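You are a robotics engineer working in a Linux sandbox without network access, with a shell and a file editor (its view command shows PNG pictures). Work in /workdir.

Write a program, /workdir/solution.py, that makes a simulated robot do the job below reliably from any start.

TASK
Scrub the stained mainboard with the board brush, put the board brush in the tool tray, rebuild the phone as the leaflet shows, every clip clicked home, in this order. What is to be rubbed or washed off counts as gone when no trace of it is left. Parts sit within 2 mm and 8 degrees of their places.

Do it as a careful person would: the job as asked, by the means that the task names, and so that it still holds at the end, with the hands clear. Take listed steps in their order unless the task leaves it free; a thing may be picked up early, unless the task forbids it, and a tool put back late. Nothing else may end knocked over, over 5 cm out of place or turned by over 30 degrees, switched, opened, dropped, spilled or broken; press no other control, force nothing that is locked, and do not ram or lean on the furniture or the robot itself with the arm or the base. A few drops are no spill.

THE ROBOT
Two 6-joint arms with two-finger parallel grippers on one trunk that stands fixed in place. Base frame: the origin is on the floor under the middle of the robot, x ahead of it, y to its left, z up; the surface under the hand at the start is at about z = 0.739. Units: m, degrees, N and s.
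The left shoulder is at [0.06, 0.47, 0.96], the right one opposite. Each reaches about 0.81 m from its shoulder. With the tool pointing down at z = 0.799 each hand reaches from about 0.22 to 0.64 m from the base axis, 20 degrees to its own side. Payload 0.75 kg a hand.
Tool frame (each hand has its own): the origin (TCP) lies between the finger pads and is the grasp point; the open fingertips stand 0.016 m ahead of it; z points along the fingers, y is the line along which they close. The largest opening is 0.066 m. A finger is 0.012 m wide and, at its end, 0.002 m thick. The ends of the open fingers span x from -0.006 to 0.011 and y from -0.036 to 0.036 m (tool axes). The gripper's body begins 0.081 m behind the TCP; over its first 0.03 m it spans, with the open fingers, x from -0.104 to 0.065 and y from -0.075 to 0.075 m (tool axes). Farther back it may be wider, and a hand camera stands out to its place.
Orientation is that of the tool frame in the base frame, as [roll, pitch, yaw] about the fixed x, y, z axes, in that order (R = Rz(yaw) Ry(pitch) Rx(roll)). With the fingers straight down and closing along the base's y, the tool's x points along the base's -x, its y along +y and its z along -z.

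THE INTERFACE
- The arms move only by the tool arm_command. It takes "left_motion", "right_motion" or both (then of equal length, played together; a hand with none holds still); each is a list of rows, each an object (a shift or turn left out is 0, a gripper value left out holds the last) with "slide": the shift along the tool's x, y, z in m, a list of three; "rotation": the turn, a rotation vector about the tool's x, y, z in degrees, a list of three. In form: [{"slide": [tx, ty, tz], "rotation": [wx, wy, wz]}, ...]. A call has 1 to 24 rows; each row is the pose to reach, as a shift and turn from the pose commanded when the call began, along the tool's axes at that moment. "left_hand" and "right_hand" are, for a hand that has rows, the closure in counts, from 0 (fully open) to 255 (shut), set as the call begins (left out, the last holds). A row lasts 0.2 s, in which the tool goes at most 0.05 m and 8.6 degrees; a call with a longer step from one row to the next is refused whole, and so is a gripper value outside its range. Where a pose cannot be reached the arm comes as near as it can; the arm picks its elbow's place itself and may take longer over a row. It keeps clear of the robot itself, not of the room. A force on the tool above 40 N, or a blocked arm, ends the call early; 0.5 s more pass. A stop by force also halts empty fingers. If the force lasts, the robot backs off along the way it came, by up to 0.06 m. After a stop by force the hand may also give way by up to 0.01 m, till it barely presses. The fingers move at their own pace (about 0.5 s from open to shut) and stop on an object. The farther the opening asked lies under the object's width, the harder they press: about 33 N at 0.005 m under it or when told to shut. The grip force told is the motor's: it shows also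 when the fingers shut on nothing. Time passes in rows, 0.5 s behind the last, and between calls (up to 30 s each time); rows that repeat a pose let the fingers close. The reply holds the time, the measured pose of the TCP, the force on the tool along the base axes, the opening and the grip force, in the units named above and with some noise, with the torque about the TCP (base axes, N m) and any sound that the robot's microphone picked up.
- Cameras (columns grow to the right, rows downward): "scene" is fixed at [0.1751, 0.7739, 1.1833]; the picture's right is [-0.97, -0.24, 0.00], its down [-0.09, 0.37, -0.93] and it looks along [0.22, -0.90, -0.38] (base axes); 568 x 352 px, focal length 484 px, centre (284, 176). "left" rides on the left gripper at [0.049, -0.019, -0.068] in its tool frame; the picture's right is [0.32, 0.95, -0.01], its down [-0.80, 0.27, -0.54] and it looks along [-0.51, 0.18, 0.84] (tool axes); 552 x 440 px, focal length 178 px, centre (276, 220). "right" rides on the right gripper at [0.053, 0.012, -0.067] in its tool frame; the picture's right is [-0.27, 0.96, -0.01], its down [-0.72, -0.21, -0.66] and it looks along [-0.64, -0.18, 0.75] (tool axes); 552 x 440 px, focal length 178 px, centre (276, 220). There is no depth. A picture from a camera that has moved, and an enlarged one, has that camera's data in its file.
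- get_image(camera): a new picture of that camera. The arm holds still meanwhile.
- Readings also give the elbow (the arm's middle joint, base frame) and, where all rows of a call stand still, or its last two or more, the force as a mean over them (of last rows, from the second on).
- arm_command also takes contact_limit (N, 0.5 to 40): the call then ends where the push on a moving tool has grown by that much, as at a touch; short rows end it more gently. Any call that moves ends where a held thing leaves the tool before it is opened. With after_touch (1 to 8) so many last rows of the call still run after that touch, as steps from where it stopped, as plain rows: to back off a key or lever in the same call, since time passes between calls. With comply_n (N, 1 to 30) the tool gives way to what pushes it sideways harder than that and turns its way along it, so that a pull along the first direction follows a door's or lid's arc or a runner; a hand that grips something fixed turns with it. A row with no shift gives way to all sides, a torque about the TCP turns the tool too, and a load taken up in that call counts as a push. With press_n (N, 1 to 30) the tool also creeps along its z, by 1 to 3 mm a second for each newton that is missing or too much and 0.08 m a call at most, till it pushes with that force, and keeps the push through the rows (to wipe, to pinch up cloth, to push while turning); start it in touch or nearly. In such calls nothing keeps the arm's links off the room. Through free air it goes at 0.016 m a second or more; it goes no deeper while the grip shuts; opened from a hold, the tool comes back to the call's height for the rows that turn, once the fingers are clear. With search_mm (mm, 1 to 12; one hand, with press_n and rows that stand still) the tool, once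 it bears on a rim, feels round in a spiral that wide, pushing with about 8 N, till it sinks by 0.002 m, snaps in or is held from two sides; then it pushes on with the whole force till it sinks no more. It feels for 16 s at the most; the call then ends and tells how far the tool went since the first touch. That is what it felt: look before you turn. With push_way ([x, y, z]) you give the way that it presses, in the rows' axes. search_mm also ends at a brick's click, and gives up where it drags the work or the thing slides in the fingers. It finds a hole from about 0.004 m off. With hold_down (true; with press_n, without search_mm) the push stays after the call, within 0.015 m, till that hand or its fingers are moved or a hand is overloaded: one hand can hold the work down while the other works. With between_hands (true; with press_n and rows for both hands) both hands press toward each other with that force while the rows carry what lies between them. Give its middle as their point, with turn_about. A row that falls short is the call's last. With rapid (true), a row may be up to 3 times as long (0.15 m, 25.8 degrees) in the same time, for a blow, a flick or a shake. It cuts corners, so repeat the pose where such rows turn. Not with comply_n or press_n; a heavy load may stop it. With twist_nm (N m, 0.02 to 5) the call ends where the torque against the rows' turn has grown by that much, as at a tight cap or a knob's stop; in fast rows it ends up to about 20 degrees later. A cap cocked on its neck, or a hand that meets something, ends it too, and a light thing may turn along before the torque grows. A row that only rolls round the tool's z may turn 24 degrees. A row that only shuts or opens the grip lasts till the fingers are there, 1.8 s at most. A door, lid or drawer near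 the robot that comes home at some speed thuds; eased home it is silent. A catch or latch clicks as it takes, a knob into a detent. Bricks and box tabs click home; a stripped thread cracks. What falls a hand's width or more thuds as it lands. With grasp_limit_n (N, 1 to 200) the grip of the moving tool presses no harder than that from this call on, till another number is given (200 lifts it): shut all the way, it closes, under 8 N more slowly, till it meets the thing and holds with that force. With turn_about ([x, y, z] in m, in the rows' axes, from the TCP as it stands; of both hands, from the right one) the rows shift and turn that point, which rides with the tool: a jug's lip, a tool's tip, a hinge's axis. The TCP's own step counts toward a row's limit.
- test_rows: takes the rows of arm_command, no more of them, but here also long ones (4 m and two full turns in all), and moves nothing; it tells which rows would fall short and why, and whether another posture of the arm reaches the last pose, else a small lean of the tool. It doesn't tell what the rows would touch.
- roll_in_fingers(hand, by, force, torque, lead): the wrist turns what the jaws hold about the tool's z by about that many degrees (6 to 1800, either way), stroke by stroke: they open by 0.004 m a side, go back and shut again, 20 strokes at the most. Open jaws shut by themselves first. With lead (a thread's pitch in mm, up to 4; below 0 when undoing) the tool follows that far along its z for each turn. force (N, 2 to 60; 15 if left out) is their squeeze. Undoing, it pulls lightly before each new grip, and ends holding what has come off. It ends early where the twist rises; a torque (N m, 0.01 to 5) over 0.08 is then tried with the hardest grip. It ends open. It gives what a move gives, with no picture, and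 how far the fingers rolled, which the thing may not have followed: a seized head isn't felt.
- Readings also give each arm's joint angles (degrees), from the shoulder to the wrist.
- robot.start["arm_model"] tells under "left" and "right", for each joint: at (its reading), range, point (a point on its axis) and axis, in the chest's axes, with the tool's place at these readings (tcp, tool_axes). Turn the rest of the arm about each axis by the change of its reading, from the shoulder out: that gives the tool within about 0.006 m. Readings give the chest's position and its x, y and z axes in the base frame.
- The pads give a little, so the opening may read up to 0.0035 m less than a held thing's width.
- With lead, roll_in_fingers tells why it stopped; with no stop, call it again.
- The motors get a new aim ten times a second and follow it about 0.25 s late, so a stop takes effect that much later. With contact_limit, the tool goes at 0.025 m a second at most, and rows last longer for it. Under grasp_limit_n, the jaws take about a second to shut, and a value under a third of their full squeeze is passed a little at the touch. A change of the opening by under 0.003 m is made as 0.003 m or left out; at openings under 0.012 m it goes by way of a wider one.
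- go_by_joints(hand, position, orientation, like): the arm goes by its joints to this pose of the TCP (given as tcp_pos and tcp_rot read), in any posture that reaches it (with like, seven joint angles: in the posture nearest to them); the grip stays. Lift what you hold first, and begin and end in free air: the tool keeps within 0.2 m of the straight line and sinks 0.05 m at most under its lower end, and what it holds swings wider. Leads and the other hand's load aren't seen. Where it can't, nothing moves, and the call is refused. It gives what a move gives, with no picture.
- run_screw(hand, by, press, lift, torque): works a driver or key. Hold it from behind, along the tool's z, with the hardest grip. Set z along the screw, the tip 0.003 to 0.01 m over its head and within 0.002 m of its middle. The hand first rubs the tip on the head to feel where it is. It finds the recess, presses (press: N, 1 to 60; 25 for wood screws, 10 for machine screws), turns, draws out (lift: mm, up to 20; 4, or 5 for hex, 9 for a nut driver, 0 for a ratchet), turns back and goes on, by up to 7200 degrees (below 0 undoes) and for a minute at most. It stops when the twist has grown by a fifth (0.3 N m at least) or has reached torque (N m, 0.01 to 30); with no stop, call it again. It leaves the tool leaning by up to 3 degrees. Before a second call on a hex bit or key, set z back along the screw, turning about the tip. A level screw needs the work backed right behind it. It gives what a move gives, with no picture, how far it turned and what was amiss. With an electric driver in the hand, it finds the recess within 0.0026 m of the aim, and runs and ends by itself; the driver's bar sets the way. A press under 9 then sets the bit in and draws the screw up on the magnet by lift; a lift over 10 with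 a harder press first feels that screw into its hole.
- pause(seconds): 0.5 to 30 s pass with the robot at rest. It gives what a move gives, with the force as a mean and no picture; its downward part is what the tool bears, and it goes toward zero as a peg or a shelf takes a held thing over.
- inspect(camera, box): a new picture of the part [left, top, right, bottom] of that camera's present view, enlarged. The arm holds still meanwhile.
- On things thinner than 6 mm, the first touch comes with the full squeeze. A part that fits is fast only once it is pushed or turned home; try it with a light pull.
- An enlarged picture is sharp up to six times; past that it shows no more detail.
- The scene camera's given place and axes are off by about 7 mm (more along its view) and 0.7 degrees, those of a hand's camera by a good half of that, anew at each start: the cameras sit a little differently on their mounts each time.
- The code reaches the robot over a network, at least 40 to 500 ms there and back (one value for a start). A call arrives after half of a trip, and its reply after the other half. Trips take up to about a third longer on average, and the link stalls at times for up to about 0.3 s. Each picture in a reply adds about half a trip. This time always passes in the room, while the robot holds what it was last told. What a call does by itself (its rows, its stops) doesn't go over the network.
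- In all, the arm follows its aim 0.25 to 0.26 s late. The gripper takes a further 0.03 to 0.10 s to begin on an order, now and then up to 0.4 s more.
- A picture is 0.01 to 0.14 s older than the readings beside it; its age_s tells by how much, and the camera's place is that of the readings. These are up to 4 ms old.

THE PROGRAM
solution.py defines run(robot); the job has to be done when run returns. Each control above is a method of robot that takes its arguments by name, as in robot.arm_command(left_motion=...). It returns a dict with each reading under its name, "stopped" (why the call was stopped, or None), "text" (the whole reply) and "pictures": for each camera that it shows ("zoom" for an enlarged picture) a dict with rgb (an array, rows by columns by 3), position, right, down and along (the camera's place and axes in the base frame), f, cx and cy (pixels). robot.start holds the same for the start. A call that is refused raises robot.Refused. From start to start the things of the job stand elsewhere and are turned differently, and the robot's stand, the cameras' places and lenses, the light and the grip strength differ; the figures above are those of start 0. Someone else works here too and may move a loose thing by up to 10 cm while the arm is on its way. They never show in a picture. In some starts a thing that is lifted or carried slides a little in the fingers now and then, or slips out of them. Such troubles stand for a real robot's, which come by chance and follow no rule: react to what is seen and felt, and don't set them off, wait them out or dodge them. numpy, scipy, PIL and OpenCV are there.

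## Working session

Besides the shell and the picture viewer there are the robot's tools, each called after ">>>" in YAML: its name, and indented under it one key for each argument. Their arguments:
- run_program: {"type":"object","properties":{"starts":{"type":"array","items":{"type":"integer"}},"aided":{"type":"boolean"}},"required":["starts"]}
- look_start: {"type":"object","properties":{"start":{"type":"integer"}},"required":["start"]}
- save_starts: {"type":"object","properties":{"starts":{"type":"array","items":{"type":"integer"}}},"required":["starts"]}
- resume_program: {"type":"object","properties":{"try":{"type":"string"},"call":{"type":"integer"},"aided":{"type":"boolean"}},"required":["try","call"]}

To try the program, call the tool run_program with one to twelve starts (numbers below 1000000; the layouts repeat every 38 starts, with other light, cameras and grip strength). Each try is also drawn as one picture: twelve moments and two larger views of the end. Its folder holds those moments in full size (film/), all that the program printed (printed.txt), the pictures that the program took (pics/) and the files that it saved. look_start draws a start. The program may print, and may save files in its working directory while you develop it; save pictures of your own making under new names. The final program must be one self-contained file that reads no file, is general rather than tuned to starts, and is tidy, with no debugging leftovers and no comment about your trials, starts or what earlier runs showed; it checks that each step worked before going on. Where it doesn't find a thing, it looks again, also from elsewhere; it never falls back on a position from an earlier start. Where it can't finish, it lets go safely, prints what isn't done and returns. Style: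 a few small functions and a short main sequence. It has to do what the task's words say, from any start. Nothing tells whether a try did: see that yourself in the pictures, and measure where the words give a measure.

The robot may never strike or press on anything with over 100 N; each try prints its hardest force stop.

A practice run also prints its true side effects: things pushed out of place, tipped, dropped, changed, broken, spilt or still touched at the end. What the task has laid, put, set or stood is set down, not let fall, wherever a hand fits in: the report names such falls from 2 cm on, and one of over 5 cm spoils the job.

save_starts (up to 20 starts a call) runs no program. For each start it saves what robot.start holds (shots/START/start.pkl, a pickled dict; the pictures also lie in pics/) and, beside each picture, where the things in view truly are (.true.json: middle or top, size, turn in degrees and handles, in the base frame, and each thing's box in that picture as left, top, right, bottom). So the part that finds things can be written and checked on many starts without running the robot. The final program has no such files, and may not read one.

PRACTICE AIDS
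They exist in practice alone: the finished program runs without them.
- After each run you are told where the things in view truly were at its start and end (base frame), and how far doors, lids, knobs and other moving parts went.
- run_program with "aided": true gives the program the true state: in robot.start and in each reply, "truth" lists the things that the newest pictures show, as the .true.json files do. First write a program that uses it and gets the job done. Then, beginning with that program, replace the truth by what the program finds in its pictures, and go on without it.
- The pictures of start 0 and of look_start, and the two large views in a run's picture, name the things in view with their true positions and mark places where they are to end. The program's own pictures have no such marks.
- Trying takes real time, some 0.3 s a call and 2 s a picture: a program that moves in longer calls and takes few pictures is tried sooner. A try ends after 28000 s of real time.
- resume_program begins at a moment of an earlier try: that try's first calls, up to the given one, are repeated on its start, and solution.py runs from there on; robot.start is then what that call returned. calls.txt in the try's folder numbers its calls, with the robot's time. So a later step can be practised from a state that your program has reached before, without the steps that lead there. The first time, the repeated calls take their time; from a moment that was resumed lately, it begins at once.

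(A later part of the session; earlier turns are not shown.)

```bash
cd /workdir && sed -n 1,520p solution.py
```

```text
from collections import namedtuple
from contextlib import suppress
from itertools import product
from operator import itemgetter

import cv2
import numpy as np
from numpy.linalg import inv, norm
from scipy import fft
from scipy.ndimage import gaussian_filter1d, percentile_filter
from scipy.spatial.transform import Rotation

# ---------------------------------------------------------------- geometry
# Lengths are in mm, angles in degrees, poses are 4 x 4 matrices.

X, Y, Z = np.eye(3)
first = itemgetter(0)


def pose(shift=(0, 0, 0), turn=(0, 0, 0)):
    """The pose with this origin and this rotation vector."""
    T = np.eye(4)
    T[:3, :3] = cv2.Rodrigues(np.radians(np.array(turn, float)))[0]
    T[:3, 3] = shift
    return T


def spin(turn):
    return pose(turn=turn)


def nudge(x):
    return pose(x[:3], x[3:6])


def as_vector(T):
    """Origin and rotation vector of a pose; the inverse of nudge."""
    R = T[:3, :3]
    w = np.array([R[2, 1] - R[1, 2], R[0, 2] - R[2, 0], R[1, 0] - R[0, 1]]) / 2
    if np.trace(R) < 0:
        return np.r_[T[:3, 3], Rotation.from_matrix(R).as_rotvec(degrees=True)]
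    angle = np.arctan2(norm(w), (np.trace(R) - 1) / 2)
    return np.concatenate([T[:3, 3], np.degrees(w / np.sinc(angle / np.pi))])


def apply(T, points):
    return np.asarray(points) @ T[:3, :3].T + T[:3, 3]


def unit(v):
    return v / np.maximum(norm(v, axis=-1, keepdims=True), 1e-9)


def heading(v):
    return np.degrees(np.arctan2(v[1], v[0]))


def wrap(angle, period=360):
    return (angle + period / 2) % period - period / 2


def tilt(T):
    return np.degrees(np.arccos(np.clip(T[2, 2], -1, 1)))


def level(T):
    """The same pose with its z upright."""
    return pose(T[:3, 3], heading(T[:, 0]) * Z)


def raised(T, height):
    return pose(height * Z) @ T


def between(A, B, t):
    """The pose at the fraction t of the straight way from A to B."""
    return A @ nudge(t * as_vector(inv(A) @ B))


def adjoint(T):
    """Turns a small motion in the axes of T into the same motion in the outer axes."""
    A = np.zeros((6, 6))
    A[:3, :3] = A[3:, 3:] = T[:3, :3]
    A[:3, 3:] = np.radians(np.cross(T[:3, 3], T[:3, :3].T).T)
    return A


# -------------------------------------------------------------- kinematics

SHOULDER = {"left": np.array([60., 470, 960]), "right": np.array([60., -470, 960])}
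MIRROR = {"left": np.array([-1, 1, 1, -1, 1, -1]), "right": np.ones(6)}
AXES = np.array([Z, Y, Y, X, Y, X])
HAND_LENGTH, CROOK = 199.75, 59.55
LINKS = [pose(), pose([CROOK, 0, 300], -90 * Y), pose(300 * X), pose(), pose(), pose(HAND_LENGTH * X, 90 * Y)]


def chain(side, q):
    """The frames of the six joints and of the tool."""
    frames = [pose(SHOULDER[side])]
    for angle, axis, link in zip(q * MIRROR[side], AXES, LINKS):
        frames.append(frames[-1] @ spin(angle * axis) @ link)
    return frames


def forward(side, q):
    return chain(side, q)[-1]


def jacobian(side, q):
    """The tool's motion, in its own axes, for one degree of each joint."""
    frames = np.array(chain(side, q))
    frames = inv(frames[-1]) @ frames[:-1]
    axes = np.einsum("jab,jb->ja", frames[:, :3, :3], AXES * MIRROR[side][:, None])
    return np.c_[np.radians(np.cross(frames[:, :3, 3], axes)), axes].T


def inverse(side, T):
    """The joint angles for a tool pose, or for many, with the elbow up and the wrist bent down."""
    upper, crook = np.hypot(300, CROOK), np.arctan2(CROOK, 300)
    x, y, z = np.moveaxis(T[..., :3, 3] - HAND_LENGTH * T[..., :3, 2] - SHOULDER[side], -1, 0)
    span, waist = np.sqrt(x * x + y * y + z * z), np.arctan2(y, x)
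    lift = np.arccos(z / span) - np.arccos(np.minimum(1, (span ** 2 + CROOK ** 2) / (2 * upper * span))) - crook
    elbow = np.arccos(np.clip((span ** 2 - upper ** 2 - 300 ** 2) / (600 * upper), -1, 1)) + crook
    x, y, z = np.moveaxis(T[..., :3, :3], (-2, -1), (0, 1))
    x, y = x * np.cos(waist) + y * np.sin(waist), y * np.cos(waist) - x * np.sin(waist)
    x, z = x * np.sin(lift + elbow) + z * np.cos(lift + elbow), z * np.sin(lift + elbow) - x * np.cos(lift + elbow)
    bends = np.arctan2(y[2], -z[2]), np.arccos(np.clip(x[2], -1, 1)), np.arctan2(x[1], -x[0])
    return np.degrees(np.stack([waist, lift, elbow, *bends], -1)) * MIRROR[side]


# ------------------------------------------------------------------ shapes
# A thing is a list of prisms: (outline, or outline and holes; foot; top; colour).
# A foot of None is a flat face, a colour of None is shiny metal.

def rect(x0, x1, y0, y1, radius=0):
    if not radius:
        return np.array([[x1, y1], [x0, y1], [x0, y0], [x1, y0]], float)
    a = np.radians(np.arange(4)[:, None] * 90 + np.linspace(0, 90, 5))
    centres = rect(x0 + radius, x1 - radius, y0 + radius, y1 - radius)
    return (centres[:, None] + radius * np.stack([np.cos(a), np.sin(a)], -1)).reshape(-1, 2)


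def box(length, width, x=0, y=0, radius=0):
    return rect(x - length / 2, x + length / 2, y - width / 2, y + width / 2, radius)


def disc(diameter, x=0, y=0):
    a = np.arange(32) * np.pi / 16
    return np.stack([x + diameter / 2 * np.cos(a), y + diameter / 2 * np.sin(a)], -1)


def polygon(*numbers):
    return np.array(numbers, float).reshape(-1, 2)


def rings(outline):
    return outline if isinstance(outline, list) else [outline]


def moved(prisms, T):
    return [([ring @ T[:2, :2].T + T[:2, 3] for ring in rings(outline)], None if foot is None else foot + T[2, 3],
             top + T[2, 3], colour) for outline, foot, top, colour in prisms]


class Shape:
    """Points along the edges of some prisms, and a height map that tells which of them an eye sees."""
    CELL = 0.07

    def __init__(self, prisms):
        self.prisms = prisms = sorted(prisms, key=lambda prism: prism[2])
        extent = np.ptp(np.concatenate([rings(prism[0])[0] for prism in prisms]), axis=0).max()
        self.step = np.clip(extent / 60, 0.5, 1.5)
        traces = [self.trace(ring, foot, top) for outline, foot, top, _ in prisms for ring in rings(outline)]
        self.points, self.ways = np.hsplit(np.concatenate(traces), 2)
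        self.low, self.high = self.points.min(0), self.points.max(0)
        self.labels = np.zeros(self.cell(self.high + 1).astype(int)[::-1], np.uint8)
        for label, prism in enumerate(prisms, 1):
            cv2.fillPoly(self.labels, [np.int32(self.cell(ring) * 16) for ring in rings(prism[0])], label, shift=4)
        self.tops = np.array([-1e3] + [prism[2] for prism in prisms])
        self.colours = np.log(12 + np.array([np.full(3, np.nan if c is None else c, float)
                                             for c in [None] + [prism[3] for prism in prisms]]))
        self.face = np.median(self.tops[self.labels[::4, ::4][self.labels[::4, ::4] > 0]])
        self.radius = norm(self.points - self.face * Z, axis=1).max()
        self.hull = np.r_[self.points[::3], self.points[::3] * [1, 1, 0]]

    def trace(self, ring, foot, top):
        """Rows of point and direction along the edges of one wall."""
        sides = np.roll(ring, -1, 0) - ring
        ends, ways = np.cumsum(norm(sides, axis=1)), unit(sides)
        along = np.arange(self.step / 2, ends[-1], self.step)
        i = np.searchsorted(ends, along)
        flat = ring[i] + sides[i] + ways[i] * (along - ends[i])[:, None]
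        rows = [np.c_[flat, np.full(len(i), z), ways[i], np.zeros(len(i))] for z in (top, foot) if z is not None]
        if foot is not None:
            rows += [[[*corner, z, *Z]] for corner in ring[::1 + len(ring) // 20]
                     for z in np.arange(foot + self.step, top - self.step / 2, self.step)]
        return np.concatenate(rows)

    def cell(self, points):
        return (points[..., :2] - self.low[:2] + 1) / self.CELL

    def label(self, points):
        i = (self.cell(points) + 0.5).astype(int)
        rows, columns = self.labels.shape
        return self.labels[i[..., 1].clip(0, rows - 1), i[..., 0].clip(0, columns - 1)]

    def clearance(self, points, margin):
        """How far the lowest of these points is above the shape, were they this far off to any side."""
        tops = np.max([self.tops[self.label(points[..., :2] + shift)] for shift in disc(2 * margin)[::4]], 0)
        return (points[..., 2] - tops).min(-1)

    def corners(self, least=5):
        low, high = np.minimum(self.low, -least), np.maximum(self.high, least)
        return np.c_[rect(low[0], high[0], low[1], high[1]), np.zeros(4)]

    def cast(self, eye, points):
        """For the rays through these points: the prism hit, whether on its side, and how far before the point."""
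        axis = np.argmax(abs(eye) * [1, 1, max(2, self.radius / 4)])
        levels = np.arange(self.low[axis] - 0.25, self.high[axis] + 0.5, 0.25)
        levels = np.union1d(levels, self.tops[1:] if axis == 2 else [])[::-1 if eye[axis] > 0 else 1]
        rays, rows = unit(points - eye), np.arange(len(points))
        depth = (levels - points[:, [axis]]) / rays[:, [axis]]
        samples = points[:, None] + rays[:, None] * depth[..., None]
        labels, z = self.label(samples), samples[..., 2]
        hit = (self.low[2] < z + 1e-4) & (z - 1e-4 < self.tops[labels])
        k = hit.argmax(1)
        label, before = np.where(hit.any(1), labels[rows, k], 0), z[rows, k - 1]
        side = (self.low[2] < before + 1e-4) & (before - 1e-4 < self.tops[label])
        return np.where(before + 1e-4 < self.low[2], label > 0, label), side, np.where(label > 0, -depth[rows, k], -1e3)

    def edges(self, eye):
        """The edge points that the eye sees, their directions and the change of colour across them."""
        across = 0.17 * unit(np.cross(self.points - eye, self.ways))
        (a, side_a, near_a), (b, side_b, near_b) = (self.cast(eye, self.points + s * across) for s in (-1, 1))
        distinct = np.where(side_a & side_b, abs(near_a - near_b) > 1, (a != b) | (side_a != side_b))
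        seen = distinct & (abs(np.maximum(near_a, near_b)) < 0.8) & (np.minimum(near_a, near_b) < 0.2)
        return self.points[seen], self.ways[seen], (self.colours[b] - self.colours[a])[seen]

    def drawing(self, cell, background, attitude):
        """Its colours and its area from above when it is turned so, with the middle of its face in the middle."""
        n = int(self.radius / cell) + 4
        steps = (np.arange(-3 * n, 3 * n) + 0.5) * cell / 3
        points = (np.stack(np.meshgrid(steps, steps), -1) @ attitude[:2, :3] + self.face * Z).reshape(-1, 3)
        label, side = self.cast(1e4 * attitude[2, :3], points)[:2] if tilt(attitude) else (self.label(points), False)
        palette = np.c_[np.exp(self.colours), np.ones(len(self.colours))]
        palette[np.isnan(palette[:, 0]), :3] = PLATE
        palette[0, :3], palette[0, 3] = background, 0
        fine = np.float32(palette)[label]
        fine[side] *= [0.7, 0.7, 0.7, 1]
        return cv2.resize(fine.reshape(6 * n, 6 * n, 4), (2 * n, 2 * n), interpolation=cv2.INTER_AREA)


TIP = np.array([3.2, 0, 17.0])      # the middle of the shut fingers' end, in the tool's axes
TIP_WIDTH = 11.6                    # as far as touching goes
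BLADE_END = TIP + [[5, 1.6, 0], [5, 0, 0], [-5, 0, 0], [-5, 1.6, 0]]
BLADE_TAPER = np.array([[.202, .437, -1], [.123, .089, -1], [-.328, .086, -1], [-.25, .437, -1]])


class Fingers:
    """The outline of the two finger blades at one opening."""
    step, radius = 1.0, np.inf

    def __init__(self, opening):
        self.opening = opening

    def blades(self, length):
        corners = np.r_[BLADE_END, BLADE_END + length * BLADE_TAPER] + self.opening / 2 * Y
        return [corners, corners * [1, -1, 1]]

    def outline(self):
        """Points all round the ends of the blades."""
        rims = np.array([blade[4:] for length in range(0, 12) for blade in self.blades(length)])
        return np.linspace(rims, np.roll(rims, 1, 1), 6).reshape(-1, 3)

    def edges(self, eye):
        points, ways = [], []
        for corners in self.blades(16):
            for a, b in corners[[[0, 4], [0, 1], [1, 5], [1, 2], [2, 6]]]:
                side = (corners - eye) @ unit(np.cross(a - eye, b - a))
                if side.min() > -0.05 or side.max() < 0.05:
                    for along in np.arange(0.8, norm(b - a) - 0.6, self.step):
                        points.append(a + along * unit(b - a))
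                        ways.append(-np.sign(side.sum()) * unit(b - a))
        return np.array(points), np.array(ways), np.ones((len(points), 3))


# --------------------------------------------------------------- the phone
# Each part's axes are those of the phone once it is in: x from the cameras to the charging port.

BLACK, DARK, GREY, PLATE, TRAY_WHITE, WHITE = 25, 48, 130, 170, 215, 245
TEAL, GREEN, BLUE = (35, 85, 105), (40, 110, 65), (55, 90, 170)
GOLD, ORANGE, COPPER = (190, 160, 60), (210, 125, 55), (170, 115, 55)
FLOOR = 3.4         # the inside of the frame, over the top of the jig
JIG, POST, TRAY = 20.0, 13.0, 4.0   # heights over the table

JIG_TOP = [(box(193.3, 109.3, radius=1), None, -0.1, 70)] + [prism for corner in rect(-1, 1, -1, 1) for prism in (
    (disc(5.9, 89, 47) * corner, None, 0.9, PLATE),
    (polygon(61, 36, 77, 36, 77, 20, 82, 20, 82, 41, 61, 41) * corner, -0.1, 6.5, COPPER))]

FRAME = (
    [(box(147, 65, radius=3.5), None, FLOOR, GREY), ([box(152, 70, radius=6), box(147, 65, radius=3.5)], None, 8.8, DARK),
     (rect(-52, -32, -22, 6), None, FLOOR + .02, ORANGE),
     (rect(-20, 46, -19, -9), None, FLOOR + .02, WHITE), (rect(-20, 46, 17, 27), None, FLOOR + .02, WHITE)]
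    + [([box(length + 2, width + 2, x, y), box(length, width, x, y)], FLOOR, FLOOR + 1.8, 35)
       for length, width, x, y in ((14, 14, -63.5, 22), (12, 12, -48, 22), (9, 9, -67, 6.5),
                                   (8.5, 15, -67, -8), (11, 11, -67, -24))]
    + [(rect(*rib), FLOOR, FLOOR + 2.4, 35)
       for rib in ((-60.3, -59.3, -32.5, 12.8), (-25.55, -24.55, -25, 32.5), (51, 52, -25, 32.5),
                   (-25, 51, -25, -24), (52, 73.5, 3.5, 4.5))])


def camera(width, body, barrel, height, lens, colour):
    return [(box(width, width), 0, body, colour), (disc(barrel), body, height, DARK),
            (disc(lens), None, height + .02, 36)]


def capped(outline, height, colour, cap, cap_colour):
    return [(outline, 0, height, colour), (cap, None, height + .02, cap_colour)]


PRISMS = {
    "selfie camera": camera(7.72, 2.6, 5.8, 4.7, 3.64, DARK),
    "coin motor": capped(disc(9.68), 3.55, None, disc(7.5), BLUE),
    "earpiece": capped(box(7.4, 13.8, radius=.5), 3.5, DARK, box(4.45, 10.05), PLATE),
    "wide camera": camera(10.75, 4.4, 8.75, 6.3, 5.15, GOLD),
    "main camera": camera(12.7, 4.5, 10.3, 6.6, 6.15, None),
    "stained mainboard": [
        (polygon(3.65, 32.2, -10.45, 32.2, -10.45, 13.3, -29.35, 13.3, -29.35, -32.2, 29.35, -32.2, 29.35, -25.2,
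                 3.65, -25.2), None, 2.1, TEAL),
        (box(10.5, 15, -3.6, 22.4), None, 3.3, PLATE), (box(12.8, 12.8, -19.7, -22.2), None, 3.3, PLATE),
        (box(11.85, 3.95, -20.2, 9), None, 3.15, GOLD), (box(5.5, 4.75, 25.05, -28.7), 2.1, 3.3, DARK)],
    "loudspeaker": capped(box(20, 26.6, radius=3), 4.45, DARK, box(13.1, 18.1), PLATE),
    "charging board": [
        (box(19.85, 34.85, radius=3), None, 2, GREEN), (box(5.05, 6, -5.5, 10.95), None, 2.9, GOLD),
        (box(6.1, 4.6, -5.5, -13.75), 2, 2.85, DARK), (box(7.4, 8.6, 6.05, 10.5, 1), 2, 3.5, PLATE)],
    "flat battery": capped(box(74.6, 55.4, radius=.5), 4.9, DARK, rect(-37.3, -30.45, -27.7, 27.7), GOLD),
    "link ribbon": [(box(54.3, 6), None, 1.35, ORANGE)] + [(box(5.9, 6, x), 0, 1.55, None) for x in (-30.1, 30.1)],
    "board shield": [
        (polygon(16.2, 29.85, 2.6, 29.85, 2.6, 12.95, -16.2, 12.95, -16.2, -29.85, 16.2, -29.85), 0, 1, WHITE),
        ([disc(13.95, 6.3), disc(12.55, 6.3)], None, 1.3, DARK)]
    + [(box(2, .55, x, y), None, 1.3, DARK) for x, y in ((12.9, 26.9), (12.9, -26.9), (-12.7, -26.9), (-12.7, 10))],
    "fingerprint sensor": capped(disc(11.4), 1.7, None, disc(10.05), BLUE),
    "back cover": [([box(150.6, 69.6, radius=6), rect(-69.95, -41.1, 14.8, 28.9, 1), disc(13, -35.4)],
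                    None, 1.6, BLUE)],
    "camera bezel": [(box(33.95, 19, radius=4), 0.2, 1.65, DARK)]
    + [prism for x in (-8, 8) for prism in ((disc(11.2, x), None, 2, PLATE), (disc(8.25, x), None, 2.1, BLACK))],
}

BRUSH_PLAN = [np.r_[side, side[::-1] * [1, -1]] for side in (
    polygon(89.4, 1.5, 88, 3.3, 85, 4.8, 78, 5.8, 70, 5.8, 63, 5, 59, 3.1, 50, 3, 35, 3.4),
    polygon(35, 3.4, 20, 4.5, 12, 5.8, 4, 6.6, -12, 5.8, -30, 6.7),
    polygon(-30, 6.7, -47, 7.3, -60, 7.1, -75, 6.4, -85, 5, -89.3, 2.2))]
BRUSH_PROFILE = polygon(-89.4, 6.5, -85, 7.9, -70, 9.8, -50, 11.4, -11, 13.4, 2, 15.2, 45, 15.9, 80, 15.3, 89.4, 14,
                        89.4, 12, 85, 11, 45, 11.2, 30, 10.2, 15, 8, 3, 5.3, -12, 4.7, -50, .9, -70, -.2, -85, 0,
                        -89.4, 2) - [0, 9]
BRUSH_SIDES = {     # by how far it has rolled
    0: [(part, None, top, ORANGE) for part, top in zip(BRUSH_PLAN, (13.5, 10.6, 7.6))]
    + [(rect(-70.5, -11, -4.2, 4.2, 1), None, 13, WHITE)],
    180: [(part, None, 6, ORANGE) for part in BRUSH_PLAN] + [(rect(64, 88, -4.5, 4.5, 3), None, 14, PLATE)],
    **{90 * side: [(BRUSH_PROFILE * [1, -side], None, 7.5, ORANGE), (rect(64, 88, -9, 2) * [1, -side], None, 10, PLATE)]
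       for side in (-1, 1)}}
PRISMS["board brush"] = BRUSH_SIDES[0]
BRISTLES = {0: pose([81, 0, 0.3], -3 * Y),     # where they bear: with their edge, if the brush was found on its side
            **{90 * side: pose([81, 9 * side, 1.5], 38 * side * X) @ spin(-5 * Y) for side in (-1, 1)}}
BOARD_MIDDLE = np.array([-11, -9.5, 3.1])


# ------------------------------------------------------------------ seeing

SHORT = 25      # the radius up to which a thing can come to rest on its edge


def camera_pose(picture):
    T = pose(np.array(picture["position"]) * 1000)
    T[:3, :3] = Rotation.from_matrix(np.stack([picture[axis] for axis in ("right", "down", "along")], 1)).as_matrix()
    return T


class View:
    """Pictures that one camera took without moving. Points are in the camera's axes."""

    def __init__(self):
        self.pictures, self.screens = [], []

    def add(self, picture):
        image = cv2.GaussianBlur(np.float32(picture["rgb"]), (0, 0), 0.7) + 12
        self.pictures.append((picture["f"], np.array([picture["cx"], picture["cy"]]) - 0.5, image))
        self.pictures.sort(key=lambda p: -p[0])

    def screen_off(self, bodies, keep=False):
        """Leave out what lies behind these convex bodies."""
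        self.screens = self.screens if keep else []
        for corners in bodies:
            corners = np.c_[corners[:, :2], corners[:, 2].clip(3)]
            hull = corners[cv2.convexHull(np.float32(corners[:, :2] / corners[:, 2:]), returnPoints=False)[:, 0]]
            self.screens.append(unit(np.cross(np.roll(hull, -1, 0), hull)))

    def flattened(self, plane, half, cell):
        """A view with just a square of a plane in it, as an eye far over it would see that; and this eye's pose."""
        image, shown = top_view(self, plane, half, cell)
        view, far = View(), 1e4
        view.pictures = [(far / cell, np.full(2, (len(image) - 1) / 2), np.where(shown[..., None], image, np.nan)[::-1].copy())]
        return view, plane @ pose(far * Z, 180 * X)

    def clear(self, points, margin=0.5):
        free = points[:, 2] > 10
        for normals in self.screens:
            free &= (points @ normals.T).max(1) > margin
        return free

    def sample(self, points):
        """The colours at rows of points, each row from the sharpest picture that holds it, and its focal length."""
        rays = points[..., :2] / np.maximum(points[..., 2:], 1)
        colours, focal = np.full(points.shape, 12, np.float32), np.zeros(len(points))
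        for f, centre, image in self.pictures:
            pixels = np.float32(rays * f + centre)
            inside = (focal == 0) & ((pixels > 1) & (pixels < np.array(image.shape[1::-1]) - 2)).all((1, 2))
            if inside.any():
                colours[inside], focal[inside] = cv2.remap(image, pixels[inside], None, cv2.INTER_LINEAR), f
        return colours, focal


class Edges:
    """How well the pictures show each edge point of a shape, at steps across the edge."""

    def __init__(self, view, edges, T, reach, step):
        points, ways, change = (part[view.clear(apply(T, edges[0]))] for part in edges)
        seen, along = apply(T, points), ways @ T[:3, :3].T
        across = unit(np.cross(seen, along))
        self.step, self.offsets = step, step * np.arange(-round(reach / step), round(reach / step) + 1)
        line = seen[:, None] + across[:, None] * self.offsets[:, None]
        colours, focal = view.sample(np.concatenate([line + s * along[:, None] for s in (-.3, 0, .3)], 1))
        ok = focal > 0
        colours = colours[ok].reshape(-1, 3, len(self.offsets), 3).mean(1)
        slope = 3 * gaussian_filter1d(colours, 1.2, axis=1, order=1, mode="nearest")
        self.pixel = seen[ok, 2] / focal[ok]
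        contrast = slope / colours * np.maximum(1, self.pixel / step)[:, None, None]
        expected = np.nan_to_num(change[ok])[:, None]
        fitting = np.where(norm(expected, axis=2) > 0.5, (1.5 * (unit(contrast) * unit(expected)).sum(2) + .3).clip(0, 1), 1)
        power = (contrast ** 2).sum(2)
        self.score, self.strength = fitting * power / (power + 0.2 ** 2), fitting * norm(slope, axis=2)
        self.weight = np.where(norm(change[ok], axis=1) < 0.3, 0.3, 1)
        self.points, across = points[ok], across[ok] @ T[:3, :3]
        self.slopes = np.c_[across, np.radians(np.cross(self.points, across))]

    def nearest(self, spread):
        """The offset of the likeliest edge at each point, and its score."""
        m, rows = self.strength, np.arange(len(self.strength))
        peak = np.pad((m[:, 1:-1] > m[:, :-2]) & (m[:, 1:-1] >= m[:, 2:]), ((0, 0), (1, 1)))
        merit = peak * self.score * np.sqrt(m) * np.exp(-0.5 * (self.offsets / spread) ** 2)
        k = merit.argmax(1).clip(1, len(self.offsets) - 2)
        a, b, c = m[rows, k - 1], m[rows, k], m[rows, k + 1]
        return (self.offsets[k] + self.step * (0.5 * (a - c) / (a - 2 * b + c - 1e-9)).clip(-1, 1),
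                (peak * self.score)[rows, k])

    def best_move(self, covariance):
        """A random search, within the prior, for the small motion that puts most points on edges."""
        random, root = np.random.default_rng(0), np.linalg.cholesky(covariance)
        some = np.arange(0, len(self.score), len(self.score) // 300 + 1)
        slopes = self.slopes[some] @ root / self.step
        typical = np.sqrt((slopes ** 2).sum(1).mean())
        best = np.zeros((1, 6))
        for spread in (1.3, 0.6, 0.3, 0.15):
            score = gaussian_filter1d(self.score[some], max(0.5, typical * spread / 5), axis=1) * self.weight[some, None]
            tries = np.r_[best, best[np.arange(1200) % len(best)] + spread * random.normal(size=(1200, 6))]
            k = (tries @ slopes.T + len(self.offsets) / 2).astype(int).clip(0, len(self.offsets) - 1)
            merit = score[np.arange(len(some)), k].mean(1) - 0.002 * (tries ** 2).sum(1)
            best = tries[np.argsort(-merit)[:12]]
        return root @ best[0]


def refine(view, shape, T, prior, move, search, due):
    """Improve the motion from T to a shape in a view, first searching within a covariance.

    Gives the share of the edges found, of no fewer than are due, the motion, its information matrix
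    and a narrower covariance to search.
    """
    start = T @ nudge(move)
    visible = shape.edges(inv(start)[:3, 3])
    edges = Edges(view, visible, start, 1, 1)
    if len(edges.pixel) < 12:
        return 0.0, move, np.zeros((6, 6)), None
    fine = max(0.12, np.percentile(edges.pixel, 25))
    spread = edges.slopes.T @ edges.slopes / len(edges.slopes)
    doubt = np.sqrt(np.trace(spread @ search))
    edges = Edges(view, visible, start, 3.5 * doubt + 3 * fine, max(fine, doubt / 12))
    if len(edges.pixel):
        move = as_vector(nudge(move) @ nudge(edges.best_move(search)))
    for reach in (max(6 * fine, doubt / 2), 5 * fine, 4 * fine, 3.5 * fine):
        edges = Edges(view, visible, T @ nudge(move), reach + fine, max(0.7 * fine, reach / 10))
        offset, score = edges.nearest(reach / 1.5)
        noise = np.hypot(0.07, 0.3 * edges.pixel) * np.sqrt(5 / shape.step)
        step = np.zeros(6)
        for _ in range(4):
            found = score / (1 + ((offset - edges.slopes @ step) / (reach / 2)) ** 2) ** 2
            weighted = edges.slopes.T * (found * edges.weight / noise ** 2)
            step = np.linalg.solve(weighted @ edges.slopes + prior, weighted @ offset - prior @ move)
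        move = as_vector(nudge(move) @ nudge(step))
    narrower = inv(prior + spread / (doubt / 4.5) ** 2) if doubt > 0.6 else None
    return found @ edges.weight / max(edges.weight.sum(), due, 10), move, weighted @ edges.slopes, narrower


def fit(view, shape, T, covariance, hint=None):
    """Match a shape near the pose T, or near a hinted pose that tells its bearing and turn."""
    prior, search, best = inv(covariance), covariance, (-1, np.zeros(6))
    if hint is not None:
        ray, told = unit(inv(T)[:3, :3] @ hint[:3, 3]), np.diag([0, 0, 0, 0, 0, 0.1])
        told[:3, :3] = (np.eye(3) - np.outer(ray, ray)) / shape.step ** 2
        search = inv(prior + told)
        best = -1, search @ told @ as_vector(inv(T) @ hint)
    due = 0
    if shape.radius < SHORT:
        edges = shape.edges(inv(T)[:3, 3])
        due = max(0.9 * Edges(view, edges, T, 1, 1).weight.sum(), 0.3 * len(edges[0]))
    while search is not None:
        *result, search = refine(view, shape, T, prior, best[1], search, due)
        best = max(best, result, key=first)
    quality, move, information = best
    surprise = np.sqrt(move @ prior @ move)
    return quality * np.interp(surprise, [3 if due else 6, 7.5], [1, 0]), move, information
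```

```bash
cd /workdir && sed -n 521,1010p solution.py
```

```text
def top_view(view, plane, half, cell):
    """A square of a plane as seen from straight above, and where the pictures show it."""
    steps = np.arange(-round(half / cell), round(half / cell)) * cell
    steps = (steps[:, None] + cell * np.array([.25, .75])).ravel()
    points = np.float32(plane[:3, 3] + steps[:, None] * plane[:3, 0] + steps[:, None, None] * plane[:3, 1])
    rays = points[..., :2] / np.maximum(points[..., 2:], 1)
    image, shown = np.ones(points.shape, np.float32), np.zeros(points.shape[:2], bool)
    for f, centre, picture in view.pictures[::-1]:
        pixels = np.float32(rays * f + centre)
        layer = cv2.remap(picture, pixels, None, cv2.INTER_LINEAR, borderValue=np.nan)
        inside = np.isfinite(layer[..., 0])
        if (inside & shown).any():
            layer *= image[inside & shown].mean(0) / layer[inside & shown].mean(0)
        image[inside], shown = layer[inside], shown | inside
    shown &= view.clear(points.reshape(-1, 3), 2).reshape(shown.shape)
    image, shown = (cv2.resize(np.float32(a), None, fx=.5, fy=.5, interpolation=cv2.INTER_AREA) for a in (image, shown))
    return image, cv2.erode(shown, np.ones((5, 5))) > 0.9


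def features(image):
    """Per pixel: the direction of the edge there, and its signed steps in brightness and in two colour differences."""
    mix = np.float32([[.58, 1.4, -.8], [.58, 0, 1.6], [.58, -1.4, -.8]])
    tone = np.log(cv2.GaussianBlur(image, (0, 0), 0.6)) @ mix
    gx, gy = cv2.Sobel(tone, -1, 1, 0) / 4, cv2.Sobel(tone, -1, 0, 1) / 4
    scale = 1 / np.sqrt((gx ** 2 + gy ** 2).sum(2, keepdims=True) + 0.3 ** 2)
    gx, gy = gx * scale, gy * scale
    return np.dstack([(gx ** 2 - gy ** 2).sum(2), 2 * (gx * gy).sum(2), gx, gy])


class Survey:
    """Searches a square of a plane for shapes that lie flat in it."""

    def __init__(self, view, plane, half, cell, shade=None):
        self.plane, self.cell = plane, cell
        self.image, self.shown = top_view(view, plane, half, cell)
        self.size = cv2.getOptimalDFTSize(len(self.image))
        ground = np.median(np.r_[self.image[self.shown], [[100] * 3]], 0)
        self.background = shade * ground if shade else min(TRAY_WHITE, 1.3 * ground.mean())
        seen = features(self.image) * self.shown[..., None]
        self.spectra = [self.spectrum(a) for a in (seen, (seen ** 2).sum(2), np.float32(self.shown))]

    @classmethod
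    def near(cls, view, plane, shape, within, shade=None):
        """A survey just large enough to find a shape within so many mm of the plane's origin."""
        return cls(view, plane, shape.radius + 5 * shape.step + within, shape.step, shade)

    def spectrum(self, a):
        return fft.rfft2(a, (self.size, self.size), axes=(0, 1))

    def find(self, shape, yaws, count=1, attitude=np.eye(4)):
        """The best places of a shape, as (likeness, pose before the camera)."""
        drawing = shape.drawing(self.cell, self.background, attitude)
        n, best, turn = len(drawing), -1, 0
        span = len(self.image) - n + 1
        for yaw in yaws:
            turned = cv2.warpAffine(drawing, cv2.getRotationMatrix2D(((n - 1) / 2,) * 2, -float(yaw), 1), (n, n),
                                    borderMode=cv2.BORDER_REPLICATE)
            model, area = features(turned[..., :3]), cv2.dilate(turned[..., 3], np.ones((7, 7)))
            power = (model ** 2).sum(2)
            products = [a * self.spectrum(b).conj() for a, b in zip(self.spectra, (model, area, power))]
            common, seen, shown = (fft.irfft2(p, (self.size, self.size))[:span, :span]
                                   for p in (products[0].sum(2), *products[1:]))
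            likeness = 2 * common / (seen + np.maximum(shown, 0.7 * power.sum()))
            best, turn = np.maximum(best, likeness), np.where(likeness > best, yaw, turn)
        places = []
        for _ in range(count):
            row, column = np.unravel_index(best.argmax(), best.shape)
            x, y = (np.array([column, row]) + (1 - span) / 2) * self.cell
            T = pose([x, y, 0], turn[row, column] * Z) @ attitude
            places.append((best[row, column], self.plane @ T @ pose(-shape.face * Z)))
            best = np.where(np.hypot(*(np.indices(best.shape).T - [row, column]).T) < n / 4, -1, best)
        return places

    def spots(self, count):
        """Places, as poses before the camera, where something small stands out from even ground."""
        def around(image, ring):
            return np.array([np.roll(image, np.round(shift / self.cell).astype(int), (0, 1)) for shift in ring])
        tone = np.log(self.image)
        ring = around(tone, disc(24)[::2])
        ground = np.median(ring, 0)
        inner, outer = (norm(a - ground, axis=3).clip(0, 0.6) for a in (around(tone, [*disc(3)[2::8], *disc(7)[::4]]), ring))
        rough, line = np.sort(outer, 0)[:12].mean(0), np.minimum(outer[:8], outer[8:]).max(0)
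        merit = np.float32((inner.mean(0) - 2 * rough - line / 2) * around(self.shown, disc(20)[::4]).all(0))
        peaks = np.argwhere((merit == cv2.dilate(merit, np.ones((9, 9)))) & (merit > 0.08))
        peaks = peaks[np.argsort(-merit[tuple(peaks.T)])[:count]]
        return [self.plane @ pose([x, y, 0]) for y, x in (peaks + (1 - len(merit)) / 2) * self.cell]


def facing(point, eye):
    """The plane through a point that lies square to an eye's view of it."""
    ray = unit(eye[:3, 3] - point)
    return pose(point, np.degrees(np.arccos(ray[2])) * unit(np.cross(Z, ray)))


def guesses(thing, view, eye, point, within):
    """For each way that a thing may lie or lean: how like it something near the point looks, and its pose in the room."""
    shape, lies = thing.shape, thing.lies()
    slopes = [650 / shape.radius * axis for axis in (X, -X, Y, -Y) if thing.loose and SHORT < shape.radius < 60]
    flat, square_on = (Survey.near(view, inv(eye) @ plane, shape, within) for plane in (pose(point), facing(point, eye)))
    shades = (None, 2.4) if shape.colours[1].min() > np.log(WHITE) else (None,)     # bright metal darkens on a slope
    sloping = [Survey.near(view, inv(eye) @ pose(point, slope), shape, within, shade) for slope, shade in product(slopes, shades)]
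    found = [(flat if tilt(attitude) % 180 == 0 else square_on).find(shape, yaws, 1, attitude)[0] for attitude, yaws in lies]
    return [(likeness, eye @ T) for likeness, T in found + [survey.find(shape, lies[0][1])[0] for survey in sloping]]


def resemblance(shape, sights, T):
    """How like a shape at the pose T some sights look. A bare underside may outshine the ground."""
    likeness = []
    for view, eye in sights:
        plane = facing(apply(T, shape.face * Z), eye)
        surveys = [Survey.near(view, inv(eye) @ plane, shape, 1.5, shade) for shade in (None, 0.6)[:1 + (tilt(T) > 120)]]
        likeness.append(max(survey.find(shape, [0], 1, spin(as_vector(inv(plane) @ T)[3:]))[0][0] for survey in surveys))
    return np.mean(likeness)


def size_noise(T, share):
    """The covariance of a pose before the camera that comes of misjudging a thing's size by this share."""
    ray = np.r_[share * inv(T)[:3, 3], 0, 0, 0]
    return np.outer(ray, ray)


def triangulate(shape, sights, T, depth, doubt):
    """Fit a shape near the pose T in several sights. Gives the share of its edges found, and its pose."""
    ray = np.r_[depth * unit((inv(T) @ sights[0][1])[:3, 3]), 0, 0, 0]
    P, qualities = np.diag(doubt) ** 2, []
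    for view, eye in 2 * sights:
        P = P + (0.4 if len(sights) < 4 else 0.7) ** 2 * np.eye(6) + np.outer(ray, ray) * (len(qualities) < 2)
        S = P + size_noise(inv(eye) @ T, 0.016) + 0.3 ** 2 * np.eye(6)
        quality, move, information = fit(view, shape, inv(eye) @ T, S)
        T, P = T @ nudge(P @ np.linalg.solve(S, move)), P - P @ information @ inv(np.eye(6) + S @ information) @ P
        qualities.append(quality)
    return np.prod(qualities[len(sights):]) ** (1 / len(sights)), T


def off_colour(shape, sights, T):
    """How far the colours that some sights show on a shape at the pose T are from its own."""
    points, misses = np.concatenate(np.linspace(shape.hull, shape.hull.mean(0), 5)[1:]), [[0]]
    for view, eye in sights:
        seen = apply(inv(eye) @ T, points)
        labels, sides, _ = shape.cast((inv(T) @ eye)[:3, 3], points)
        colours, focal = view.sample(seen[:, None])
        own = shape.colours[labels]
        miss, vivid = np.log(colours[:, 0]) - own, np.ptp(own, axis=1)
        light, hue = abs(miss.mean(1) + 0.3 * sides) - 0.7 - vivid / 2, np.ptp(miss, axis=1) - 0.3 - vivid / 2
        misses.append(np.nan_to_num(np.maximum(light, hue).clip(0, 0.5))[(labels > 0) & (focal > 0) & view.clear(seen)])
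    return np.median(np.concatenate(misses))


def recognise(thing, sights, point, within, unlikely):
    """A score for the pose near the point that explains pairs of sights best, and that pose.

    A sight is a view and its eye; the function unlikely tells what else speaks against a pose.
    """
    def judge(likeness, order, T, depth):
        turn_doubt = min(1, depth / 2) / (1 + thing.roughness[3:]) * [10, 10, 6]
        quality, T = triangulate(shape, order, T, depth, np.r_[.7, .7, .7, turn_doubt])
        if shape.radius < SHORT:
            edge_on = np.mean([max(0, 1 - 2 * abs(unit((inv(T) @ eye)[:3, 3])[2])) for _, eye in sights])
            likeness = (0.7 * resemblance(shape, sights, T) + 0.3 * quality - thing.small * off_colour(shape, sights, T)
                        - 0.5 * thing.thin * edge_on + 0.1 * (tilt(T) < 20))
        return likeness + quality - unlikely(apply(T, shape.hull)), T

    def evidence(result):
        score, T = result
        shown, usual = (len(shape.edges(eye)[0]) for eye in ((inv(T) @ sights[0][1])[:3, 3], np.array([20, 30, 150])))
        return score - 0.3 * max(0, 1 - shown / usual)

    shape, found = thing.shape, []
    for k in range(0, len(sights), 2):
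        eyes = np.array([eye[:3, 3] for _, eye in sights[k:k + 2]])
        for pair in zip(*(guesses(thing, *sight, point, within) for sight in sights[k:k + 2])):
            rays = [apply(T, shape.face * Z) for _, T in pair] - eyes
            stretch, gap = np.linalg.lstsq(rays.T * [1, -1], eyes[1] - eyes[0], rcond=None)[:2]
            cross = gap.sum() < 2.5 ** 2 and abs(stretch - 1).max() < 0.25
            found += [(likeness, [sights[i ^ (k + n)] for i in range(len(sights))], pose(cross * (stretch[n] - 1) * rays[n]) @ T,
                       3.5 if cross else 8) for n, (likeness, T) in enumerate(pair)]
    found.sort(key=lambda guess: (round(tilt(guess[2])) % 180 > 0, -guess[0]))
    held_close = [(*found[0][:3], 0.3)] * int(shape.radius > SHORT)     # a free fit may stray to the edge of a shadow
    best = max((judge(*guess) for guess in found[:1 + 4 * len(sights)] + held_close), key=evidence)
    turns = [yaw * Z for yaw in range(0, 90, 15) if thing.fold == 4]
    turns += [12 * way * axis for axis in (X, Y) for way in (-1, 1) if shape.radius < SHORT and 15 < tilt(best[1]) < 165]
    for turn in turns:
        best = max(best, judge(0, sights, best[1] @ spin(turn), 2), key=first)
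    return best


def changes(before, after, plane, half, radius):
    """Points of a square of a plane at which two sights of it differ by something of this radius, the plainest first."""
    (then, shown_then), (now, shown) = (top_view(view, inv(eye) @ plane, half, 1) for view, eye in (before, after))
    then, now, near = np.log(then), np.log(now), np.ones((3, 3))
    now -= np.median((now - then)[shown & shown_then], 0)
    change = np.max([np.maximum(a - cv2.dilate(b, near), cv2.erode(b, near) - a) for a, b in ((now, then), (then, now))], (0, 3))
    merit = cv2.GaussianBlur((change.clip(0.08, 0.4) - 0.08) * (shown & shown_then), (0, 0), radius / 2.5)
    peaks = np.argwhere((merit == cv2.dilate(merit, np.ones(2 * [int(2 * radius)]))) & (merit > 0.01))
    return [apply(plane, [x, y, 0]) for y, x in peaks[np.argsort(-merit[tuple(peaks.T)])] + (1 - len(merit)) / 2]


class Clutter:
    """Where two sights show edges around a thing, which the fingers had better keep away from."""
    CELL = 0.8

    def __init__(self, thing, sights):
        plane, maps = pose([*thing.middle[:2], thing.foot + 6]), []
        for view, eye in sights:
            view.screen_off([apply(inv(eye) @ thing.pose, thing.shape.hull)], keep=True)
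            image, shown = top_view(view, inv(eye) @ plane, thing.shape.radius + 28, self.CELL)
            maps.append((features(image)[..., 2:] ** 2).sum(2) ** 2 * shown)
        self.frame, self.map = inv(plane) @ thing.pose, cv2.GaussianBlur(np.mean(maps, 0), (0, 0), 2)

    def __call__(self, points):
        cells = (apply(self.frame, points) / self.CELL + len(self.map) / 2).astype(int).clip(0, len(self.map) - 1)
        return self.map[cells[:, 1], cells[:, 0]].mean()


class Thing:
    """Something whose pose is tracked: in the room, or in the tool's axes while a hand holds it.

    fold tells in how many turns about its z it looks the same, roughness how far off its shape can make it seem,
    loose whether it may lie on another face, seen where it last was before a camera,
    and landmark whether it is known well enough to tell of the arms' errors.
    """
    roughness, loose, seen, landmark = np.zeros(6), False, None, True

    def __init__(self, name, shape, fold=1):
        self.name, self.shape, self.fold, self.pose, self.hand, self.slot = name, shape, fold, None, None, None

    @property
    def place(self):
        return self.hand.tool @ self.pose if self.hand else self.pose

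    @property
    def middle(self):
        return apply(self.place, self.shape.face * Z)

    @property
    def foot(self):
        return apply(self.place, self.shape.hull)[:, 2].min()

    def lies(self, coarse=1):
        """Attitudes and turns to search it in: upright; if it is loose, upside down; if also short, all between."""
        step, size = coarse * np.clip(130 / self.shape.radius, 3, 15), self.shape.radius if self.loose else np.inf
        return ([(spin(lean * X), np.arange(0, 360 / self.fold, step)) for lean in (0, 180)[:1 + (size < 50)]]
                + [(spin(lean * X) @ spin(side * Z), np.arange(0, 360, step)) for lean in (28, 55, 90, 125, 152)
                   for side in np.arange(0, 360 / self.fold, 45 if self.fold == 4 else 90) if size < SHORT])


class Belief:
    """A Kalman filter over the arms' errors, the height of the table and the poses of things."""
    # per arm: six joint offsets, three bends under weight, a shift of the shoulder and the camera's seat
    ARM_DOUBT = np.array([.7, 1.5, 2, 2.5, 2.5, 2, .7, 1.2, .4, 2, 2, 2, 2.7, 2.7, 5.5, .35, .35, .35])
    ARM_DRIFT = np.array([0, 0, 0, .04, .04, .04, 0, 0, 0, .25, .25, .25, 0, 0, 0, 0, 0, 0])
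    READING = np.diag([.1, .1, .1, .04, .04, .04]) ** 2

    def __init__(self, table):
        self.state, self.covariance, self.things = np.array([table], float), np.array([[12.0 ** 2]]), []

    @property
    def table(self):
        return self.state[0]

    def reserve(self, count):
        self.state, self.covariance = np.pad(self.state, (0, count)), np.pad(self.covariance, (0, count))
        return np.arange(len(self.state))[-count:]

    def loosen(self, slot, doubt):
        """Add doubt to some of the state: to each of its entries, or along the columns of a matrix."""
        root = np.diag(doubt) if np.ndim(doubt) == 1 else doubt
        self.covariance[np.ix_(slot, slot)] += root @ root.T

    def put(self, thing, T, doubt, hand=None):
        """Start a thing afresh. The doubt of a landmark's height counts from the table."""
        if thing.slot is None:
            thing.slot = self.reserve(6)
            self.things.append(thing)
        thing.pose, thing.hand, P = T, hand, self.covariance
        P[thing.slot], P[:, thing.slot] = 0, 0
        if thing.landmark and hand is None:
            P[thing.slot[:3]] = np.outer(T[2, :3], P[0])
            P[:, thing.slot[:3]] = np.outer(P[:, 0], T[2, :3])
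        self.loosen(thing.slot, doubt)

    def expect(self, arm, thing):
        """The thing's pose before the arm's camera, how that depends on the state, and its covariance."""
        T = inv(arm.mount if thing.hand is arm else arm.eye) @ thing.pose
        H = np.zeros((6, len(self.state)))
        H[:, thing.slot], H[:, arm.slot[12:]] = np.eye(6), -adjoint(inv(T))
        noise = 1e-2 * self.READING
        if thing.hand is not arm:
            from_tool = adjoint(inv(arm.mount @ T))
            H[:, arm.slot[:12]] = -from_tool @ arm.sensitivity()
            noise = from_tool @ self.READING @ from_tool.T
        H[:, arm.slot] *= thing.landmark
        noise = noise + np.diag(thing.roughness) ** 2 + size_noise(T, 0.001 + 0.28 / thing.shape.radius)
        return T, H, H @ self.covariance @ H.T + noise

    def observe(self, arm, view, thing, least=0.35, hints=(None,)):
        """Match a thing in a view and learn from it if it is there. Gives the share of its edges found, or 0."""
        T, H, S = self.expect(arm, thing)
        quality, move, information = max((fit(view, thing.shape, T, S, hint) for hint in hints), key=first)
        if quality < least:
            return 0
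        thing.seen = T @ nudge(move)
        self.update(H, S, move, information)
        return quality

    def feel(self, thing, higher):
        """Learn from a touch of the fingertips that a thing lies so much higher than it was thought to."""
        H, height = np.zeros((1, len(self.state))), thing.pose[2, 3] + higher
        H[0, thing.slot[:3]] = thing.pose[2, :3]
        self.update(H, H @ self.covariance @ H.T + 0.25 ** 2, [higher], np.array([[1e4]]))
        thing.pose[2, 3] = height

    def update(self, H, S, move, information):
        PH = self.covariance @ H.T
        change, gain = PH @ np.linalg.solve(S, move), PH @ information @ inv(np.eye(len(S)) + S @ information) @ PH.T
        self.covariance -= gain
        self.covariance = (self.covariance + self.covariance.T) / 2 + np.diag(0.02 * change) ** 2
        self.state += change
        for thing in self.things:
            thing.pose = thing.pose @ nudge(change[thing.slot])


# A place to pinch a thing: its middle, direction and width, what speaks against it, how deep the fingers may go,
# and how far the hand banks, which lengthens its reach.
Grip = namedtuple("Grip", "x y yaw width against depth bank", defaults=(0, np.inf, 0))
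SKEW = 6    # what speaks against a grip that is not square to the thing, and may turn it as it shuts


class Item(Thing):
    """A thing to be carried.

    waist: at what height it is pinched; depth: how far under that the fingertips reach;
    sides: shapes of their own for a thing that looks quite different once it has rolled over.
    """
    landmark, broad = False, False

    def __init__(self, name, fold, grips, waist, depth):
        super().__init__(name, Shape(PRISMS[name]), fold)
        self.grips, self.waist, self.depth = grips, waist, depth
        self.small, self.thin = self.shape.radius < 12, self.shape.face < 2.5
        self.chunky = self.small and not self.thin
        self.sides, self.roll = {0: self.shape}, 0
        self.clutter, self.on_jig, self.stops_made, self.last_view = None, False, 0, None
        # since it was last lifted: the grasps tried, the places it was taken to be in, and those where something changed
        self.misses, self.sightings, self.traces = [], [], []
        self.loose = name in ("wide camera", "main camera")


class Part(Item):
    """A part of the phone, with its place in the frame.

    It may be let go a little tipped where no arm gets there otherwise.
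    button: the point of it that is pressed; span: how far apart the fingertips stand there, along its x and y.
    """

    def __init__(self, name, seat, *description, button, span=(0, 0), clip=True):
        super().__init__(name, *description)
        self.seats = [pose(seat, 360 * k / self.fold * Z) for k in range(self.fold)]
        self.ways_in = self.seats + [T @ spin(5 * axis) for T in self.seats for axis in (X, -X, Y, -Y) if self.fold < 24]
        self.button, self.span, self.clip = button, span, clip
        self.broad = bool(self.shape.radius > 60)     # it hides the whole frame
        self.laid, self.stuck, self.clicks_before = False, False, None
        self.rubbed, self.clean = False, False

    def nearest_seat(self, T):
        return max(self.seats, key=lambda seat: seat[:, 0] @ T[:, 0])

    def askew(self, error):
        """A motion out of its seat, as a multiple of what it may seem to be off when it is home."""
        return max(norm(error[:2]) / 1.15, norm(error[3:5]) / (2 + 60 / self.shape.radius), abs(error[5]) / 4)


def across(length, width):
    skew = [Grip(0, 0, yaw, abs(spin(yaw * Z)[:2, 1]) @ [length, width], SKEW) for yaw in range(0, 180, 15) if yaw % 90]
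    return [Grip(0, 0, 0, width), Grip(0, 0, 90, length)] + skew


def around(diameter):
    return [Grip(0, 0, yaw, diameter) for yaw in range(0, 180, 15)]


SCRUBBING_GRIPS = {0: Grip(75, 0, 0, 10.2), 90: Grip(54, -4.5, 0, 6), -90: Grip(54, 4.5, 0, 6), 180: Grip(0, 0, 0, 13)}
HANDLE_GRIPS = [Grip(x, 0, 0, 12, abs(x + 15) / 60) for x in (-15, 10, -55, 45)]
BATTERY_GRIPS = ([Grip(x, 0, 0, 55.2, (x / 20) ** 2) for x in (0, -14, 14, -28, 28)]
                 + [Grip(0, 0, 0, 55.2, SKEW + abs(bank) / 3, bank=bank) for bank in (-8, -5, 5, 8)])


def phone_parts():
    """The parts in the order of the leaflet."""
    return [
        Part("selfie camera", (-67, 6.5, FLOOR), 4, across(7.85, 7.85), 1.9, 1.4, button=4.2 * Z),
        Part("coin motor", (-67, -24, FLOOR), 24, around(9.8), 2.3, 2.8, button=3.1 * Z, clip=False),
        Part("earpiece", (-67, -8, FLOOR), 2, across(7.4, 13.8), 2.3, 1.4, button=3 * Z, clip=False),
        Part("wide camera", (-48, 22, FLOOR), 4, across(10.75, 10.75), 3.2, 1.9, button=5.8 * Z),
        Part("main camera", (-63.5, 22, FLOOR), 4, across(12.7, 12.7), 3.2, 1.9, button=5.9 * Z),
        Part("stained mainboard", (-29.65, 0, FLOOR), 1, [Grip(-12.85, -7, 90, 33), Grip(-20, -9.45, 0, 45.5, 4)],
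             1.5, 3, button=(-13, -4, 2.75), span=(18, 16), clip=False),
        Part("loudspeaker", (62.7, 18.4, FLOOR), 2, across(20, 26.6), 2.8, 1.5, button=3.8 * Z, span=(10, 12)),
        Part("charging board", (62.8, -14.3, FLOOR), 1, across(19.85, 34.85), 1.3, 1.1,
             button=(0, -2, 2.3), span=(10, 9), clip=False),
        Part("flat battery", (13.25, 4.1, FLOOR), 1, BATTERY_GRIPS, 3, 1.6, button=4.4 * Z, span=(40, 40), clip=False),
        Part("link ribbon", (25.8, -28.3, FLOOR + 2.8), 2, [Grip(0, 0, 0, 6)], 0.9, 1.4, button=1.8 * Z),
        Part("board shield", (-42.3, 0, FLOOR + 3.8), 1, [Grip(0, -5, 90, 32.4), Grip(-7, -8.45, 0, 42.8, 5.9)], 0.5, 2.4,
             button=(0.5, -2, 0.6), span=(16, 16)),
        Part("fingerprint sensor", (-36, 0, FLOOR + 4.7), 24, around(11.6), 1.1, 2.9, button=1.6 * Z),
        Part("back cover", (0, 0, 8.3), 1, [Grip(-56.5, -9.6, 0, 48.8), Grip(-58.9, 0, 90, 32.3, 2.5, 0.9)], 1.1, 3.2,
             button=2 * Z, span=(30, 30)),
        Part("camera bezel", (-55.6, 21.9, 10.4), 2, [Grip(0, 0, 0, 19, 1, 1), Grip(0, 0, 90, 33.9)], 1.1, 2.4,
             button=1.2 * Z, span=(30.4, 15.4))]


# -------------------------------------------------------------------- arms

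PATIENCE = 7200     # after so many seconds the job is given up


class Trouble(Exception):
    """A step did not work."""


class Hopeless(Exception):
    """There is no point in trying again."""


def rows_between(A, B, shift, turn):
    """In how many steps of at most this shift and turn the pose A gets to B."""
    move = as_vector(inv(A) @ B)
    return int(max(norm(move[:3]) / shift, norm(move[3:]) / turn)) + 1


def hand_pose(tip, yaw, lean=0, bank=0):
    """The tool pose with the fingertips there, pointing down, leaning toward the heading yaw and banked about it."""
    return pose(tip, yaw * Z) @ spin(bank * X) @ spin((180 - lean) * Y) @ pose(-TIP)


def fingertips(opening, width=TIP_WIDTH):
    """The corners of the fingers' ends, in the tool's axes."""
    return TIP + np.c_[box(width, opening), np.full(4, -0.2)]


def lowest(T, opening=0):
    """How far down the fingertips reach at a tool pose."""
    return apply(T, fingertips(opening))[:, 2].min()


class Arm:
    """One arm, commanded joint by joint so that its sag and friction can be allowed for."""
    # Command minus angle, in the middle of the friction, for the levers of the upper arm, the forearm and the hand.
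    SAG = -np.array([[0, 0, 0], [.96, .64, .13], [0, .45, .08], [0, 0, 0], [0, 0, .35], [0, 0, 0]])
    FRICTION = np.array([.33, .66, .42, .14, .12, .27])     # half the dead band; the shoulder's per degree of sag
    SCATTER = np.array([.06, .12, .18, .14, .2, .12])       # of where a joint comes to rest
    CREEP = np.array([.015, .01, .01, .2, .2, .15])         # the step at which the friction builds up
    STIFFNESS = np.radians([76, 210, 225, 36, 78, 18]) * 1000     # N mm per degree
    LIFT_LIMIT = 69.9

    def __init__(self, robot, belief, side):
        self.robot, self.belief, self.side = robot, belief, side
        self.slot, self.load, self.clicks, self.q = belief.reserve(len(belief.ARM_DOUBT)), None, 0, 0
        self.work_y = -50       # the middle of the work; there may be a wall far to its right, and higher things to its left
        self.read(robot.start)
        picture = robot.start["pictures"][side]
        self.focal, self.middle = picture["f"], np.array([picture["cx"], picture["cy"]])
        self.given_mount, self.mount_readings = inv(forward(side, self.q)) @ camera_pose(picture), []
        self.command, self.trim, self.friction = self.q, np.zeros(6), self.FRICTION
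        self.steady = False     # whether the command lets the heavy joints rest; else they may creep on
        self.trim_doubt, self.friction_doubt = (0.5 * self.SCATTER) ** 2, (0.12 * self.FRICTION) ** 2
        self.fingers = Thing("fingers", None)
        belief.put(self.fingers, np.eye(4), np.zeros(6), self)

    def call(self, control, **arguments):
        try:
            reply = getattr(self.robot, control)(**arguments)
        except self.robot.Refused as refusal:
            raise Trouble(f"{control} was refused: {refusal}") from None
        heard = "".join(line for line in reply["text"].splitlines() if line.startswith("heard"))
        self.clicks += heard.count("snap") - heard.count("pop")
        return reply

    # what is known about it

    def read(self, reply):
        def value(name):
            return np.array(reply[f"{self.side}_{name}"], float)
        before, self.q = self.q, np.delete(value("joint angles"), 2)
        self.travel = min(1, norm((self.q - before) * [1, 1, .5, 1, .5, .3]) / 30)
        self.belief.loosen(self.slot, np.sqrt(self.travel) * self.belief.ARM_DRIFT)
        self.poses = [pose(value("tcp_pos") * 1000,
                           Rotation.from_euler("xyz", value("tcp_rot"), degrees=True).as_rotvec(degrees=True))]
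```

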